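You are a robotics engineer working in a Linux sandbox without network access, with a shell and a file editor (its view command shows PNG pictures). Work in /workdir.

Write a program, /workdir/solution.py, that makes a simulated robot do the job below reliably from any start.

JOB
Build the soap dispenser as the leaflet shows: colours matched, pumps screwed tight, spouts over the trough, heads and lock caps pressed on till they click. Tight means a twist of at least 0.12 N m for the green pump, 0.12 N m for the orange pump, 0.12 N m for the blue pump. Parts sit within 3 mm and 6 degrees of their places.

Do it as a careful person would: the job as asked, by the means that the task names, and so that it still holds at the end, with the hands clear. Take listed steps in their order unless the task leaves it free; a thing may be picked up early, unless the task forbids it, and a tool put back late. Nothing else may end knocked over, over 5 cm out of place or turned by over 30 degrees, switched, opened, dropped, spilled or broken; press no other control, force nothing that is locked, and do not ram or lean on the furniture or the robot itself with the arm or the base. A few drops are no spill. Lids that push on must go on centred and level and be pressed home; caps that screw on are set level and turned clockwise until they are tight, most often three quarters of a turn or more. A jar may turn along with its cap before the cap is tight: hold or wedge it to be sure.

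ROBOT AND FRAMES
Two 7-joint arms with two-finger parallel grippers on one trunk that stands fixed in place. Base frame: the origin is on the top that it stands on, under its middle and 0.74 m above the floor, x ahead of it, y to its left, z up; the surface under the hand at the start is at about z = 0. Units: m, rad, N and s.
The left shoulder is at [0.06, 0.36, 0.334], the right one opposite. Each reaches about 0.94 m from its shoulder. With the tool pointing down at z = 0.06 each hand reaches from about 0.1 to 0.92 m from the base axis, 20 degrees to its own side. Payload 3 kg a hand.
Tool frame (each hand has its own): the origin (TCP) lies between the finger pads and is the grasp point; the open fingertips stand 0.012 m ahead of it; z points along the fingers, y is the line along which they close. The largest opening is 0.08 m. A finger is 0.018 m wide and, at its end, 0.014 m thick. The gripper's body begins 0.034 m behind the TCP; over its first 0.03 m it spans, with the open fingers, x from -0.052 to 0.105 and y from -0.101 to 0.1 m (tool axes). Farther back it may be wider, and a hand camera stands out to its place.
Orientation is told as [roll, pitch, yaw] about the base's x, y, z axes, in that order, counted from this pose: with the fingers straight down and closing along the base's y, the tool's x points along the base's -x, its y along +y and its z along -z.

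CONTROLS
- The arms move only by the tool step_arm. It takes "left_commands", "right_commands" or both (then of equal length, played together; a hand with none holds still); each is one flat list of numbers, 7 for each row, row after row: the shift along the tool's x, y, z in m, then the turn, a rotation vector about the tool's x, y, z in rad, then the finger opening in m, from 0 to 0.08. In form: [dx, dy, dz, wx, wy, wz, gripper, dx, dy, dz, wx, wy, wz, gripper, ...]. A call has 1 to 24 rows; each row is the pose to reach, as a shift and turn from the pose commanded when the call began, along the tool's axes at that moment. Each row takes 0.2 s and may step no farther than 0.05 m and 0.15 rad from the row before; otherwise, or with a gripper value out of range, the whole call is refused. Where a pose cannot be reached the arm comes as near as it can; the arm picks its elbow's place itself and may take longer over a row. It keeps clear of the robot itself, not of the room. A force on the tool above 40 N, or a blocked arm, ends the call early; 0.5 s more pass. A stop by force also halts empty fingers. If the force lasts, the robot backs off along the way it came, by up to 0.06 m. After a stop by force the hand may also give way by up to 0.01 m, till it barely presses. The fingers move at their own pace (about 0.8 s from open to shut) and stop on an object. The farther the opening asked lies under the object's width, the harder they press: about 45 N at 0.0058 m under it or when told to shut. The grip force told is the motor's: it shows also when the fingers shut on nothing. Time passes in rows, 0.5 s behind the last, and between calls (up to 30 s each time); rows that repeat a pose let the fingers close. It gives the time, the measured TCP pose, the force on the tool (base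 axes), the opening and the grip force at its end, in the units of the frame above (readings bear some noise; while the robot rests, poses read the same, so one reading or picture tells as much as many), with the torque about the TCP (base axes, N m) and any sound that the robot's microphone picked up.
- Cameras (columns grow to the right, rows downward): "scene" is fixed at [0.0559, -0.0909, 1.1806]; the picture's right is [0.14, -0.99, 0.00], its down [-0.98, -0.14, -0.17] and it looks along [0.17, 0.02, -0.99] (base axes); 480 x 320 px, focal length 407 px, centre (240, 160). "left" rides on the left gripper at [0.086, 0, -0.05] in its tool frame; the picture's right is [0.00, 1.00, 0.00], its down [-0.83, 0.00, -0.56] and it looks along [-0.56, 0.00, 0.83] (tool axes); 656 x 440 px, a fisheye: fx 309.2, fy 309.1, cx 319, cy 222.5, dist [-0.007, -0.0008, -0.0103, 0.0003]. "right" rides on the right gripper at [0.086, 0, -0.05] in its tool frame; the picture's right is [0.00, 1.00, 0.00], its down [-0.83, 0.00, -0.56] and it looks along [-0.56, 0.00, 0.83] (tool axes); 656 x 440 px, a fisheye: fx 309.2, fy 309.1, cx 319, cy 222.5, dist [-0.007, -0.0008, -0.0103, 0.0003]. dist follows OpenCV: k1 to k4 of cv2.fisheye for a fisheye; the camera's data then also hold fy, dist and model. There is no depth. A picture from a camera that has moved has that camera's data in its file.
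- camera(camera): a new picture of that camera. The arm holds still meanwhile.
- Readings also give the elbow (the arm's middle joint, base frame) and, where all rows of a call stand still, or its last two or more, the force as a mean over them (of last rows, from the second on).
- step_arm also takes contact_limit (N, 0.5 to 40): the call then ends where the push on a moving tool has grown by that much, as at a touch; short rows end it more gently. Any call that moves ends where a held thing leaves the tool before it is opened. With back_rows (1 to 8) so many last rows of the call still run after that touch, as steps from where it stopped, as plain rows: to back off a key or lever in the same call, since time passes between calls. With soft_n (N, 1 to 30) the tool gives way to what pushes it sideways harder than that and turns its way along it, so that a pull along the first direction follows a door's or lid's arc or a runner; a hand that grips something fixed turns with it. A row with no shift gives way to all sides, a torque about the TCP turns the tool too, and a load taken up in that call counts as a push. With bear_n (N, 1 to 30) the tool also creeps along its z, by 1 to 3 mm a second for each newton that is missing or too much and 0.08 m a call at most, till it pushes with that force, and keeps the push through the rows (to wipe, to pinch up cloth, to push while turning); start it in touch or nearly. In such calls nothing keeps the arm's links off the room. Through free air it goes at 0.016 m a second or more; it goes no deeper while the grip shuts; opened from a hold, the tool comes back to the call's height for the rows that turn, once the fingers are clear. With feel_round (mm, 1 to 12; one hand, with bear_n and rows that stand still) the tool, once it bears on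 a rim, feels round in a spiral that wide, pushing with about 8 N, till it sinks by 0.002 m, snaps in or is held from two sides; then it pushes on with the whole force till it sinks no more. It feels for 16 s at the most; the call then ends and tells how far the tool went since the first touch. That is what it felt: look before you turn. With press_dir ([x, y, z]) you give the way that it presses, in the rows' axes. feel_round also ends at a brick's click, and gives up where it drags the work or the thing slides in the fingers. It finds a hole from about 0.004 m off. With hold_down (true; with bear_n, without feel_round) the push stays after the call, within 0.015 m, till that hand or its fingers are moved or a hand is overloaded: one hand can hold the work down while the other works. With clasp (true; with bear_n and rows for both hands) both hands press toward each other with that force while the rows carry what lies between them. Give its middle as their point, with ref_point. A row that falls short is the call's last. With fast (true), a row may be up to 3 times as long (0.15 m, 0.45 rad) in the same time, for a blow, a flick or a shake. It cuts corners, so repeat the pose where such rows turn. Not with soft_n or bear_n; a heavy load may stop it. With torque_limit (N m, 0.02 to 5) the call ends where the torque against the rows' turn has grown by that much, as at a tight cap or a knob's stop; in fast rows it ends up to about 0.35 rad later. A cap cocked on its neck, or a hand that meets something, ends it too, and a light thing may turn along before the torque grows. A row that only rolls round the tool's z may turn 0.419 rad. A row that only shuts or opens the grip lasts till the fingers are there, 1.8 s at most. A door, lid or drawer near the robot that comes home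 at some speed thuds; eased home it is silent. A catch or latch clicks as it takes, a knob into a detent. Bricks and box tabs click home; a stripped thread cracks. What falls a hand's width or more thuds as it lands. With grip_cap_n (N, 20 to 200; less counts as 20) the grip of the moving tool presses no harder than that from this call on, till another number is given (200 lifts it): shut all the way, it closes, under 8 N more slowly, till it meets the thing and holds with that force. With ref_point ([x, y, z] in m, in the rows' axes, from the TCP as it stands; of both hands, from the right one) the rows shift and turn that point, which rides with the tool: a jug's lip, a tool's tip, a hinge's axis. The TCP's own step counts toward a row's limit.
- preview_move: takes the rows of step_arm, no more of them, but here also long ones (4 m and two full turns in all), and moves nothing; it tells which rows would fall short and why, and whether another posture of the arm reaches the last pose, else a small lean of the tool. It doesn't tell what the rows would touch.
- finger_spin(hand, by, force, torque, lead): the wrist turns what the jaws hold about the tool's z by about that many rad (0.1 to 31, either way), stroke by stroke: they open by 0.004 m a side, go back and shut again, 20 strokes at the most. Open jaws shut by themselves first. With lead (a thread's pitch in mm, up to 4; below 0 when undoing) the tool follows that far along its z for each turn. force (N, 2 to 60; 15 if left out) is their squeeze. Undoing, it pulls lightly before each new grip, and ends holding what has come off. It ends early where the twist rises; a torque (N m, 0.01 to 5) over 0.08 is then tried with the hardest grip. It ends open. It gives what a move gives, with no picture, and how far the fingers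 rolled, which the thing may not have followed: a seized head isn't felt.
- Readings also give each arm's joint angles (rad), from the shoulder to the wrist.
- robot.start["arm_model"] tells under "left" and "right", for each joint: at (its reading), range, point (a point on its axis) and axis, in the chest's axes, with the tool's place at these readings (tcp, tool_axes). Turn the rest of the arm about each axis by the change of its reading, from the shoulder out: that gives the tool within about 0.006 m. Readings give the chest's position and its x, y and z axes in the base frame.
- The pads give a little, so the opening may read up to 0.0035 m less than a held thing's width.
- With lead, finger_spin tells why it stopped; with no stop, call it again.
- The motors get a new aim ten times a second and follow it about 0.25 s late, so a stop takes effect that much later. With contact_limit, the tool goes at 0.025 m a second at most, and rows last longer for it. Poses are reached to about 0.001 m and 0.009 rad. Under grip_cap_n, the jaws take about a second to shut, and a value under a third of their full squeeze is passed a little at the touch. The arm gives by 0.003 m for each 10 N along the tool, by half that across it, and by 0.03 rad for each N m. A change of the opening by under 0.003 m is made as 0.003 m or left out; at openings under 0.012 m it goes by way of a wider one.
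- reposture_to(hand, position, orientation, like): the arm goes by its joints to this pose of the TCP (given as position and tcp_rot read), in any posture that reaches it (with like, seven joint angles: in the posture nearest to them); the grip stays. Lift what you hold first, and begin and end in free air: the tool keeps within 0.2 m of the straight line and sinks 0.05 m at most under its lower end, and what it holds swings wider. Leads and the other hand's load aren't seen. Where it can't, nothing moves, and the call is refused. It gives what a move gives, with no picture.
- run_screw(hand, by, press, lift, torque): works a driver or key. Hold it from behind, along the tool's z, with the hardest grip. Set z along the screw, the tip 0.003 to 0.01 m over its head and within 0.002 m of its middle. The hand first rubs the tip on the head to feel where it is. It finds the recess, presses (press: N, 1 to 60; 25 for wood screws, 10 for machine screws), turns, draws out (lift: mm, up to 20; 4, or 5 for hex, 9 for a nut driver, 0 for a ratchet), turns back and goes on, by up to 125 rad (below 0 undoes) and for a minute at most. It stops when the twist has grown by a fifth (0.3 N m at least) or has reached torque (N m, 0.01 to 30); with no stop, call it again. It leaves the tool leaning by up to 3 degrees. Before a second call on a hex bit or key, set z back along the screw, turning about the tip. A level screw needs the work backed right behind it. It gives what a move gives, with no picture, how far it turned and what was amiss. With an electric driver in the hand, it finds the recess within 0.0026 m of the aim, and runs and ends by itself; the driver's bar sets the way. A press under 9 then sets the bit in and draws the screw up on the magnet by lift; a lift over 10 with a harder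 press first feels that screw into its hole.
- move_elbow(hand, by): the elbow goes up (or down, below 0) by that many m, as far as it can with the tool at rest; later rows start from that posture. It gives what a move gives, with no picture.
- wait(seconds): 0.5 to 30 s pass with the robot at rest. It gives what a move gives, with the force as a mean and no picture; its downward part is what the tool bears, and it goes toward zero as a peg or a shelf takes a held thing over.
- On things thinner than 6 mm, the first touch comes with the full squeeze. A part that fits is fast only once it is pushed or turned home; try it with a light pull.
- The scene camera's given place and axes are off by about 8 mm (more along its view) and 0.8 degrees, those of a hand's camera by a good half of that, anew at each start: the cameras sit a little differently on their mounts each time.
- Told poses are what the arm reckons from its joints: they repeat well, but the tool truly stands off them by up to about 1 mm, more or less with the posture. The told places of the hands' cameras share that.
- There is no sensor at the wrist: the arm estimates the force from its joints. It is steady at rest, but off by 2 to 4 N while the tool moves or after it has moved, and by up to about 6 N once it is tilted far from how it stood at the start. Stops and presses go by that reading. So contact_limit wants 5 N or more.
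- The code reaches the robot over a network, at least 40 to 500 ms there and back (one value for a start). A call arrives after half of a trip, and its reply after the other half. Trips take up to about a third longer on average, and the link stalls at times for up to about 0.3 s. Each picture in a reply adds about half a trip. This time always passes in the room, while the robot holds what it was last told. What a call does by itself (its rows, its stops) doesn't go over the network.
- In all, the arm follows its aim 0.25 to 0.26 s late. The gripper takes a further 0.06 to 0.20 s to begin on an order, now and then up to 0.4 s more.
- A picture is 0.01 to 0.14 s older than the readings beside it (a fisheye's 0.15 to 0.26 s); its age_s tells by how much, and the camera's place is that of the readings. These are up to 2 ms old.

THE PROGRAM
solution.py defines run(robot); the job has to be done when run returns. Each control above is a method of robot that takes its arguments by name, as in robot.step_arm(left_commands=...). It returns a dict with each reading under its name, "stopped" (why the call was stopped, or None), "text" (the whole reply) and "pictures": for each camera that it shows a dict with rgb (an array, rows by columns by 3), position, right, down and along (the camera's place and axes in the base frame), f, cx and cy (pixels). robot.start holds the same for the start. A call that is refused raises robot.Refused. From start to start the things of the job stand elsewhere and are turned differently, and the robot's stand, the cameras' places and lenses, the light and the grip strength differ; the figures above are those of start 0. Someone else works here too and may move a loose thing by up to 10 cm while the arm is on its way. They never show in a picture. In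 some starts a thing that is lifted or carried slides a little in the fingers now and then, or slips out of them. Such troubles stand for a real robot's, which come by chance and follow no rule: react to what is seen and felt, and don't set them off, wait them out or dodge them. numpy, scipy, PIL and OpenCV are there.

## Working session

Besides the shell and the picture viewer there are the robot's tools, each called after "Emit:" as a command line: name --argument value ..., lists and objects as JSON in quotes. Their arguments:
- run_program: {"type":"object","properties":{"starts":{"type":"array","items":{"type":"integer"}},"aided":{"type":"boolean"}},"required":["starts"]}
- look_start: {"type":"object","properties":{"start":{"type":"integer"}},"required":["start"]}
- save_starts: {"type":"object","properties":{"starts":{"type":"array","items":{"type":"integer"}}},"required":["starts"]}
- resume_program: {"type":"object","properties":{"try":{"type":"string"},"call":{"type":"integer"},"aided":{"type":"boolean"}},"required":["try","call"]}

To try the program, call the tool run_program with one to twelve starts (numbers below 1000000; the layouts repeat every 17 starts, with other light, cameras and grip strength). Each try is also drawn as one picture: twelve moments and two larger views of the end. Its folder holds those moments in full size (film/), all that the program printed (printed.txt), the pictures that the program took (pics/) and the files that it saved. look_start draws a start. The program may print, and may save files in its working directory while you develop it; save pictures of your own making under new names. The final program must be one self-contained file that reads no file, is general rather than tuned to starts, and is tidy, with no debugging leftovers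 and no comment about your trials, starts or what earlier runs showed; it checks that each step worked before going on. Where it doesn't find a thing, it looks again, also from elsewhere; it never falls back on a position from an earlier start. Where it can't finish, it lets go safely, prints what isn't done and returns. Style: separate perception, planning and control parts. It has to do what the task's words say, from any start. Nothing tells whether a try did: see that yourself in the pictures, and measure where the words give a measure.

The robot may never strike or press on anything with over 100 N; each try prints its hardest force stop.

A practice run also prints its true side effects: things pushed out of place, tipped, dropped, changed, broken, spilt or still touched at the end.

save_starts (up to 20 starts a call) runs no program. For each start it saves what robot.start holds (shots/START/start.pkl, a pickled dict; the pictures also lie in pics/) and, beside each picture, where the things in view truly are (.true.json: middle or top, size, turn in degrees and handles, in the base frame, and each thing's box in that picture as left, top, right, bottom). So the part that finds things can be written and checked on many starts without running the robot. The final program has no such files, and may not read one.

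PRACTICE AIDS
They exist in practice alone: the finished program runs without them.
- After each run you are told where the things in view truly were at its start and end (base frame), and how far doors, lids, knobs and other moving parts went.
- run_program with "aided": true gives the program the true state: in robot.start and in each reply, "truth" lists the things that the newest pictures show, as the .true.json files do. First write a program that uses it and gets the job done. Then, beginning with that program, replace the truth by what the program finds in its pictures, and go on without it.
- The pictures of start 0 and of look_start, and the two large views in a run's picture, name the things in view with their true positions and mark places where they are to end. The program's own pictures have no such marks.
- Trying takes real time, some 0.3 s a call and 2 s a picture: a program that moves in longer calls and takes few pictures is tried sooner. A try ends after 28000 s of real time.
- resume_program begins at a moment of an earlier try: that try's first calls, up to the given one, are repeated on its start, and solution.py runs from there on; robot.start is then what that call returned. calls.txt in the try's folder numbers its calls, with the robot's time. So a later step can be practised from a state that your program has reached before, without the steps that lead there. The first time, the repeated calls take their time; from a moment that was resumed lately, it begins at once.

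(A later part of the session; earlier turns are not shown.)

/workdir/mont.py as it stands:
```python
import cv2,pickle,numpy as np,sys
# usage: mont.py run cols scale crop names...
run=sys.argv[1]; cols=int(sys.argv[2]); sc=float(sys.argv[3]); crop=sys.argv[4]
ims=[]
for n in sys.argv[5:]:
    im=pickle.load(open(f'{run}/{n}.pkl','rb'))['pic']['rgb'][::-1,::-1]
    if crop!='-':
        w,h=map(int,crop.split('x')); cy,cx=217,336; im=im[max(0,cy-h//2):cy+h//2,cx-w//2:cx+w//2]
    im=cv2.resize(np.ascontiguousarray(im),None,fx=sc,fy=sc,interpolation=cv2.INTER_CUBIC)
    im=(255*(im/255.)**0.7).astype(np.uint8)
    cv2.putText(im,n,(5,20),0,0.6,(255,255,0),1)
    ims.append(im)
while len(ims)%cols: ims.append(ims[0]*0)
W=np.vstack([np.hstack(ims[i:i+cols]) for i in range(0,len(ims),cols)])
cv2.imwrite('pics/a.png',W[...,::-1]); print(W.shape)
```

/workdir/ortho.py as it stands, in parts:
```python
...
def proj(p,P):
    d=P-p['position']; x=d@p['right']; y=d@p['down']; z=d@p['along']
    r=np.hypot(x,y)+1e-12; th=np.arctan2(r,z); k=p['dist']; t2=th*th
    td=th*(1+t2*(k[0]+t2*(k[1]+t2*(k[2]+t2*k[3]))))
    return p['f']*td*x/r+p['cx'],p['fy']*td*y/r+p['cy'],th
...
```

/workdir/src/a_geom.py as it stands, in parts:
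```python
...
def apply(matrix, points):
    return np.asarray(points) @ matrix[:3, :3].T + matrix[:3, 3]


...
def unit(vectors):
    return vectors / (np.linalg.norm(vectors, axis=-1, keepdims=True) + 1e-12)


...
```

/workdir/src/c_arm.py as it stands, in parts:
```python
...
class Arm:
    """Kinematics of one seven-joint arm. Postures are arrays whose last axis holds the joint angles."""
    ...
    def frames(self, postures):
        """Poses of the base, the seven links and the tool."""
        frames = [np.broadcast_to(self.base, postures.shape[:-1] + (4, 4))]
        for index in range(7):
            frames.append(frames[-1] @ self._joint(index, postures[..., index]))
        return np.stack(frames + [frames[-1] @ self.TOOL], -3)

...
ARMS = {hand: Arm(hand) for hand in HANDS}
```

View /workdir/pics/a.png

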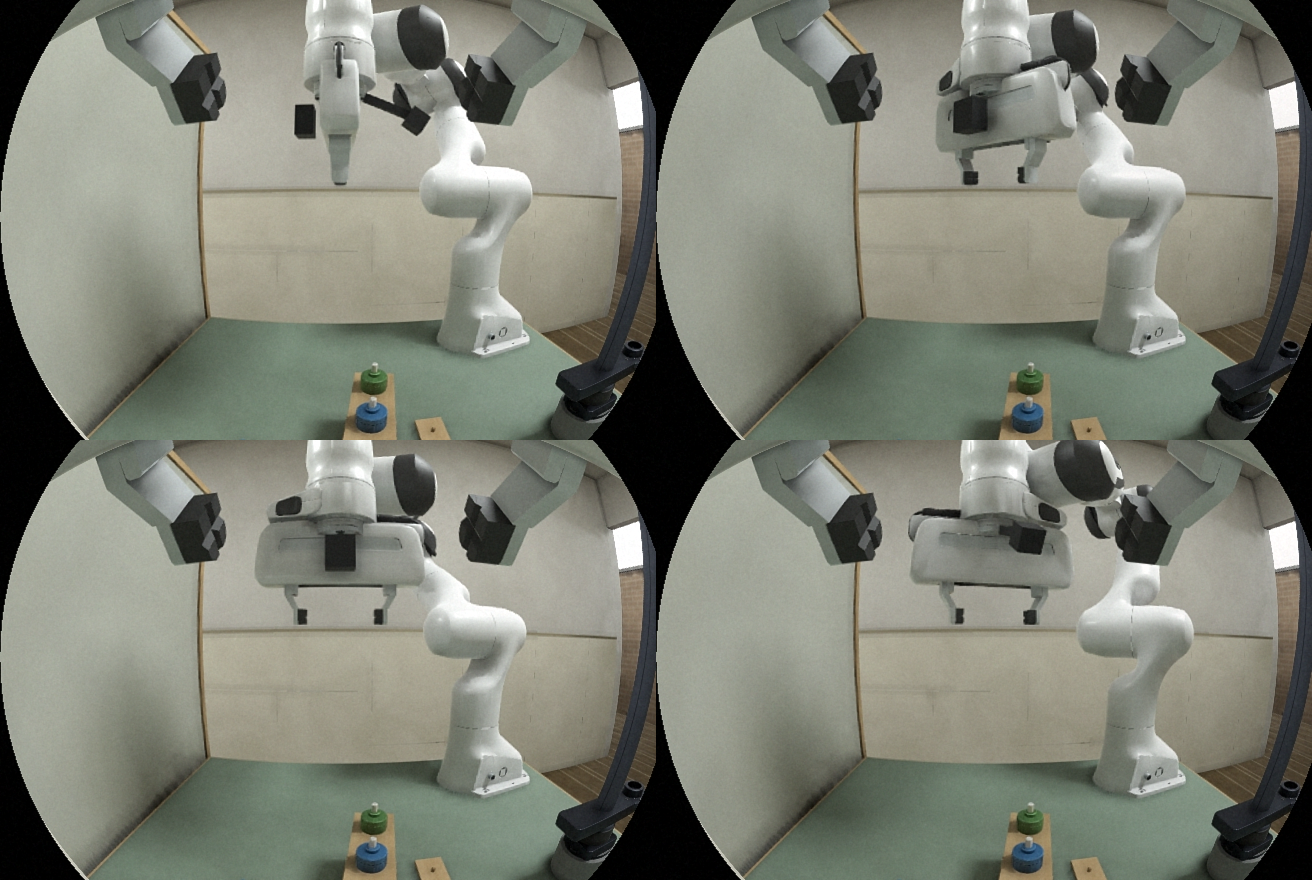

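```bash
cd /workdir; cat > t2.py <<'EOF'
import pickle
exec(open('src/a_geom.py').read()); exec(open('src/c_arm.py').read())
from ortho import proj
SPH=[(0,0,0,.06,.085),(0,-.08,0,.05,.085),(0,0,0,.14,.068),(1,0,0,-.13,.065),(1,0,-.03,-.06,.065),(1,0,-.07,0,.064),(1,0,0,0,.064),
(2,0,0,.07,.064),(2,0,-.06,.035,.062),(2,0,-.12,0,.062),(2,0,-.18,0,.062),(3,0,0,-.09,.06),(3,.04,.025,-.045,.058),(3,.083,.055,0,.058),(4,0,0,0,.058),(4,0,0,.055,.058),(4,-.04,.045,.025,.058),(4,-.083,.095,0,.06),
(5,0,0,-.23,.06),(5,0,.04,-.18,.05),(5,0,.075,-.13,.038),(5,0,.085,-.075,.04),(5,0,.08,0,.054),(5,0,.03,0,.054),(6,0,0,0,.054),(6,.045,0,0,.05),(6,.088,.035,0,.05),(6,.088,-.012,0,.05),(7,0,0,.07,.048)]
BOX=[((-.021,.021),(-.102,.102),(-.1,-.034)),((-.032,.032),(-.045,.045),(-.126,-.09)),((-.052,-.02),(-.016,.016),(-.08,-.046)),((.065,.105),(-.016,.016),(-.08,-.038)),((-.02,.02),(-.09,-.04),(-.145,-.1)),
((-.009,.009),(.04,.054),(-.008,.012)),((-.0105,.0105),(.04,.066),(-.034,-.008))]
ims=[]
for i in (0,2,3):
    d=pickle.load(open(f'runs/010_start1/hand{i}.pkl','rb')); p=d['pic']; F=ARMS['right'].frames(d['q']); k=3
    im=cv2.resize(p['rgb'],None,fx=k,fy=k,interpolation=cv2.INTER_CUBIC)
    def px(P): u,v,_=proj(p,P); return (np.c_[u,v]*k+(k-1)/2).round().astype(np.int32)
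    for l,x,y,z,r in SPH:
        c=apply(F[l],(x,y,z)); n=unit(c-p['position']); a=unit(np.cross(n,(0,0,1))); b=np.cross(n,a); t=np.linspace(0,6.283,40)[:,None]
        if i==0 or l>4: cv2.polylines(im,[px(c+r*(a*np.cos(t)+b*np.sin(t)))],True,(0,80,255),1,cv2.LINE_AA)
    for b in BOX:
        C=np.array(list(itertools.product(*b)))
        for a,e in itertools.combinations(range(8),2):
            if bin(a^e).count('1')==1: cv2.polylines(im,[px(apply(F[8],np.linspace(C[a],C[e],8)))],False,(255,0,0),1,cv2.LINE_AA)
    im=im[::-1,::-1]; ims.append(im[:1120,800:1700] if i==0 else im[:560,680:1480])
cv2.imwrite('pics/a.png',np.hstack([ims[0],np.vstack(ims[1:])])[...,::-1])
EOF
python t2.py
```

```text
(no output)
```

View /workdir/pics/a.png

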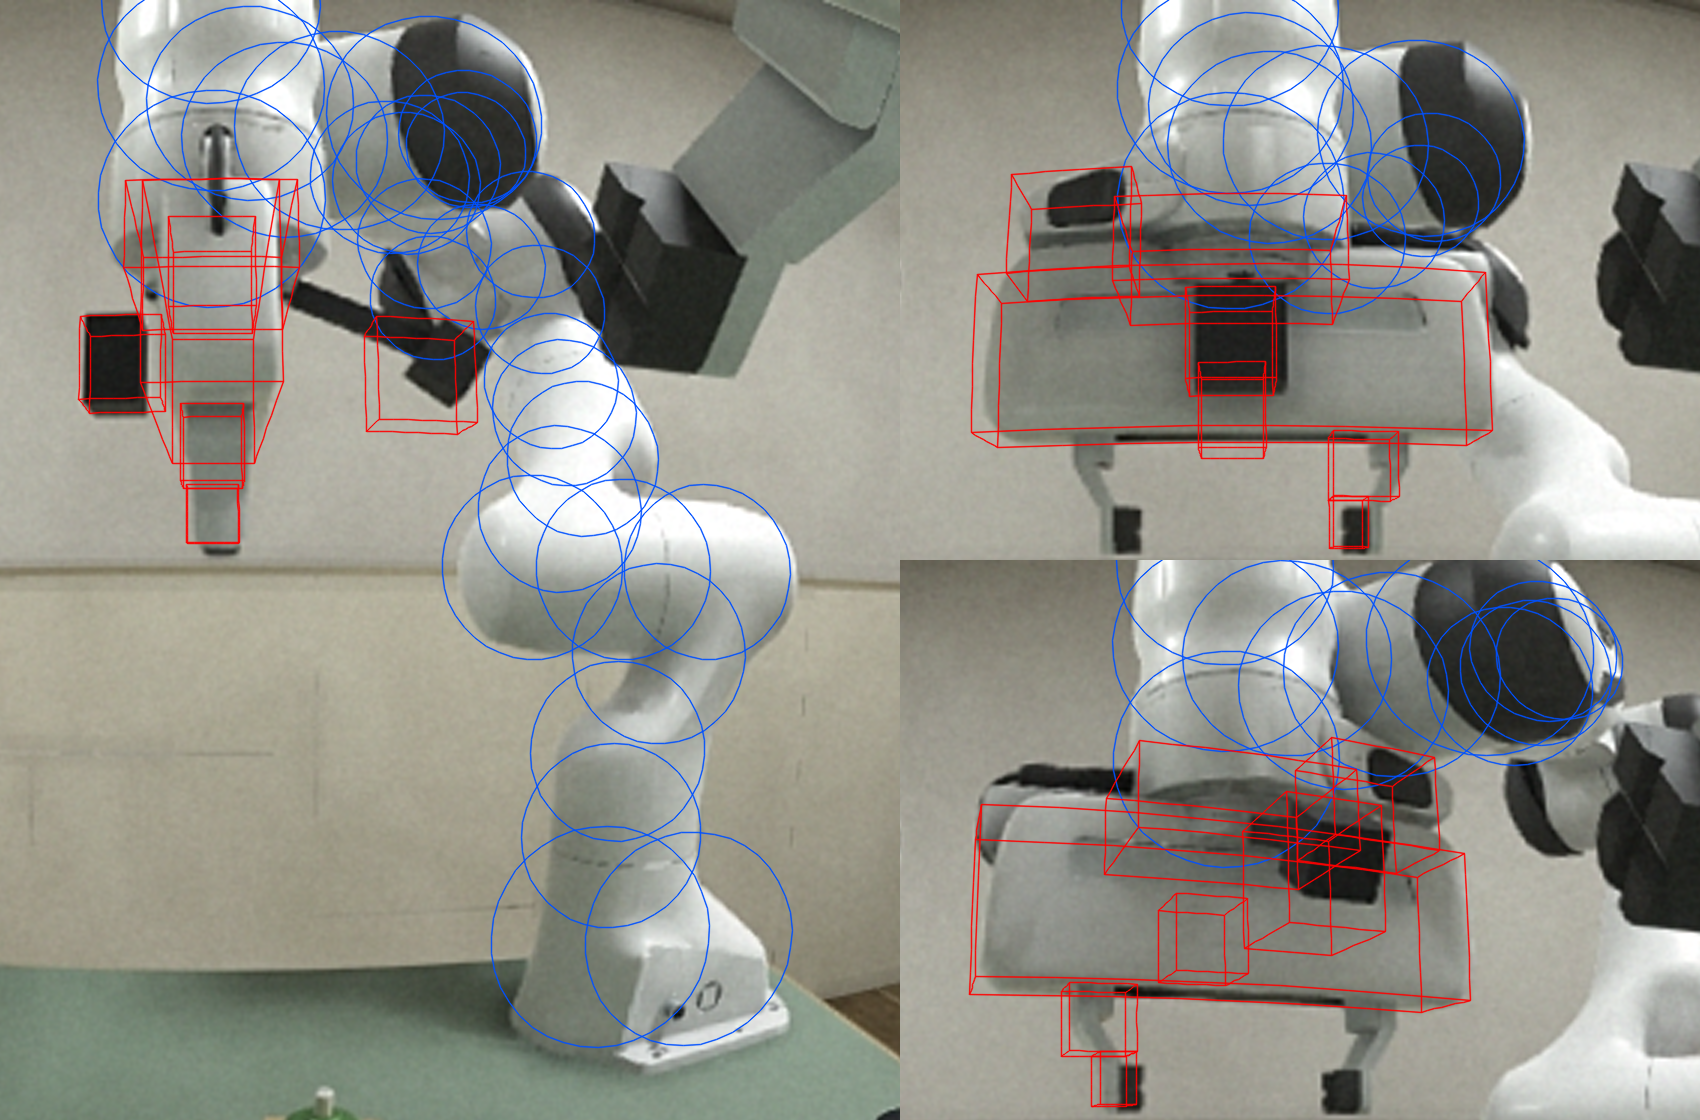

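```bash
cd /workdir
python - <<'EOF'
import pickle,glob
seen={}
for i in range(17):
    for f in glob.glob(f'runs/00[678]_start{i}/*.pkl'):
        t=pickle.load(open(f,'rb')).get('truth') or []
        if isinstance(t,dict): t=t.get('things',t)
        for x in t:
            seen.setdefault(x['name'],{})[i]=x
for k,v in seen.items(): print(k,len(v),list(v.values())[0])
for i,x in seen.get('dispenser leaflet',{}).items(): print(i,x['centre'],x['size'],x['yaw'])
EOF
python mont.py runs/009_start0 4 1.6 300x220 f8 f4 f0 c2 h0 h2 n0 n3 p3 p5 t0 r1
```

```text
dispenser stand 17 {'name': 'dispenser stand', 'centre': [0.287, -0.115, 0.054], 'size': [0.252, 0.121, 0.107], 'yaw': -98.0, 'tilt': 0, 'foot_top_z': [0.0, 0.107]}
green square bottle 17 {'name': 'green square bottle', 'centre': [0.342, 0.374, 0.051], 'size': [0.046, 0.046, 0.102], 'yaw': -97.0, 'tilt': 0, 'foot_top_z': [0.0, 0.102]}
green name plate 17 {'name': 'green name plate', 'centre': [0.235, 0.123, 0.022], 'size': [0.044, 0.004, 0.032], 'yaw': -103.0, 'tilt': 0, 'foot_top_z': [0.006, 0.038]}
orange square bottle 17 {'name': 'orange square bottle', 'centre': [0.157, 0.097, 0.051], 'size': [0.046, 0.046, 0.102], 'yaw': 57.0, 'tilt': 0, 'foot_top_z': [0.0, 0.102]}
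orange name plate 17 {'name': 'orange name plate', 'centre': [0.251, 0.191, 0.022], 'size': [0.044, 0.004, 0.032], 'yaw': -103.0, 'tilt': 0, 'foot_top_z': [0.006, 0.038]}
blue square bottle 17 {'name': 'blue square bottle', 'centre': [0.544, 0.278, 0.051], 'size': [0.046, 0.046, 0.102], 'yaw': 27.0, 'tilt': 0, 'foot_top_z': [0.0, 0.102]}
blue name plate 17 {'name': 'blue name plate', 'centre': [0.267, 0.259, 0.022], 'size': [0.044, 0.004, 0.032], 'yaw': -103.0, 'tilt': 0, 'foot_top_z': [0.006, 0.038]}
lock bar 17 {'name': 'lock bar', 'centre': [0.42, -0.141, 0.015], 'size': [0.248, 0.046, 0.006], 'yaw': -87.0, 'tilt': 0, 'foot_top_z': [0.012, 0.018]}
drip trough 17 {'name': 'drip trough', 'centre': [0.419, 0.169, 0.009], 'size': [0.19, 0.032, 0.017], 'yaw': -95.0, 'tilt': 0, 'foot_top_z': [0.0, 0.017]}
green pump 17 {'name': 'green pump', 'centre': [0.377, -0.501, 0.076], 'size': [0.032, 0.032, 0.103], 'yaw': -84.0, 'tilt': 0, 'foot_top_z': [0.024, 0.127]}
green pump head 17 {'name': 'green pump head', 'centre': [0.209, -0.626, 0.01], 'size': [0.023, 0.064, 0.02], 'yaw': -15.0, 'tilt': 0, 'foot_top_z': [0.0, 0.02]}
orange pump 17 {'name': 'orange pump', 'centre': [0.362, -0.362, 0.076], 'size': [0.032, 0.032, 0.103], 'yaw': -84.0, 'tilt': 0, 'foot_top_z': [0.024, 0.127]}
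orange pump head 17 {'name': 'orange pump head', 'centre': [0.466, -0.326, 0.01], 'size': [0.023, 0.064, 0.02], 'yaw': 48.0, 'tilt': 0, 'foot_top_z': [0.0, 0.02]}
blue pump 17 {'name': 'blue pump', 'centre': [0.369, -0.431, 0.076], 'size': [0.032, 0.032, 0.103], 'yaw': -84.0, 'tilt': 0, 'foot_top_z': [0.024, 0.127]}
blue pump head 17 {'name': 'blue pump head', 'centre': [0.193, -0.505, 0.009], 'size': [0.023, 0.064, 0.02], 'yaw': -110.0, 'tilt': 22, 'foot_top_z': [-0.013, 0.031]}
lock cap 17 {'name': 'lock cap', 'centre': [0.261, 0.046, 0.01], 'size': [0.019, 0.019, 0.019], 'yaw': 110.0, 'tilt': 0, 'foot_top_z': [0.0, 0.019]}
(1056, 1920, 3)
```

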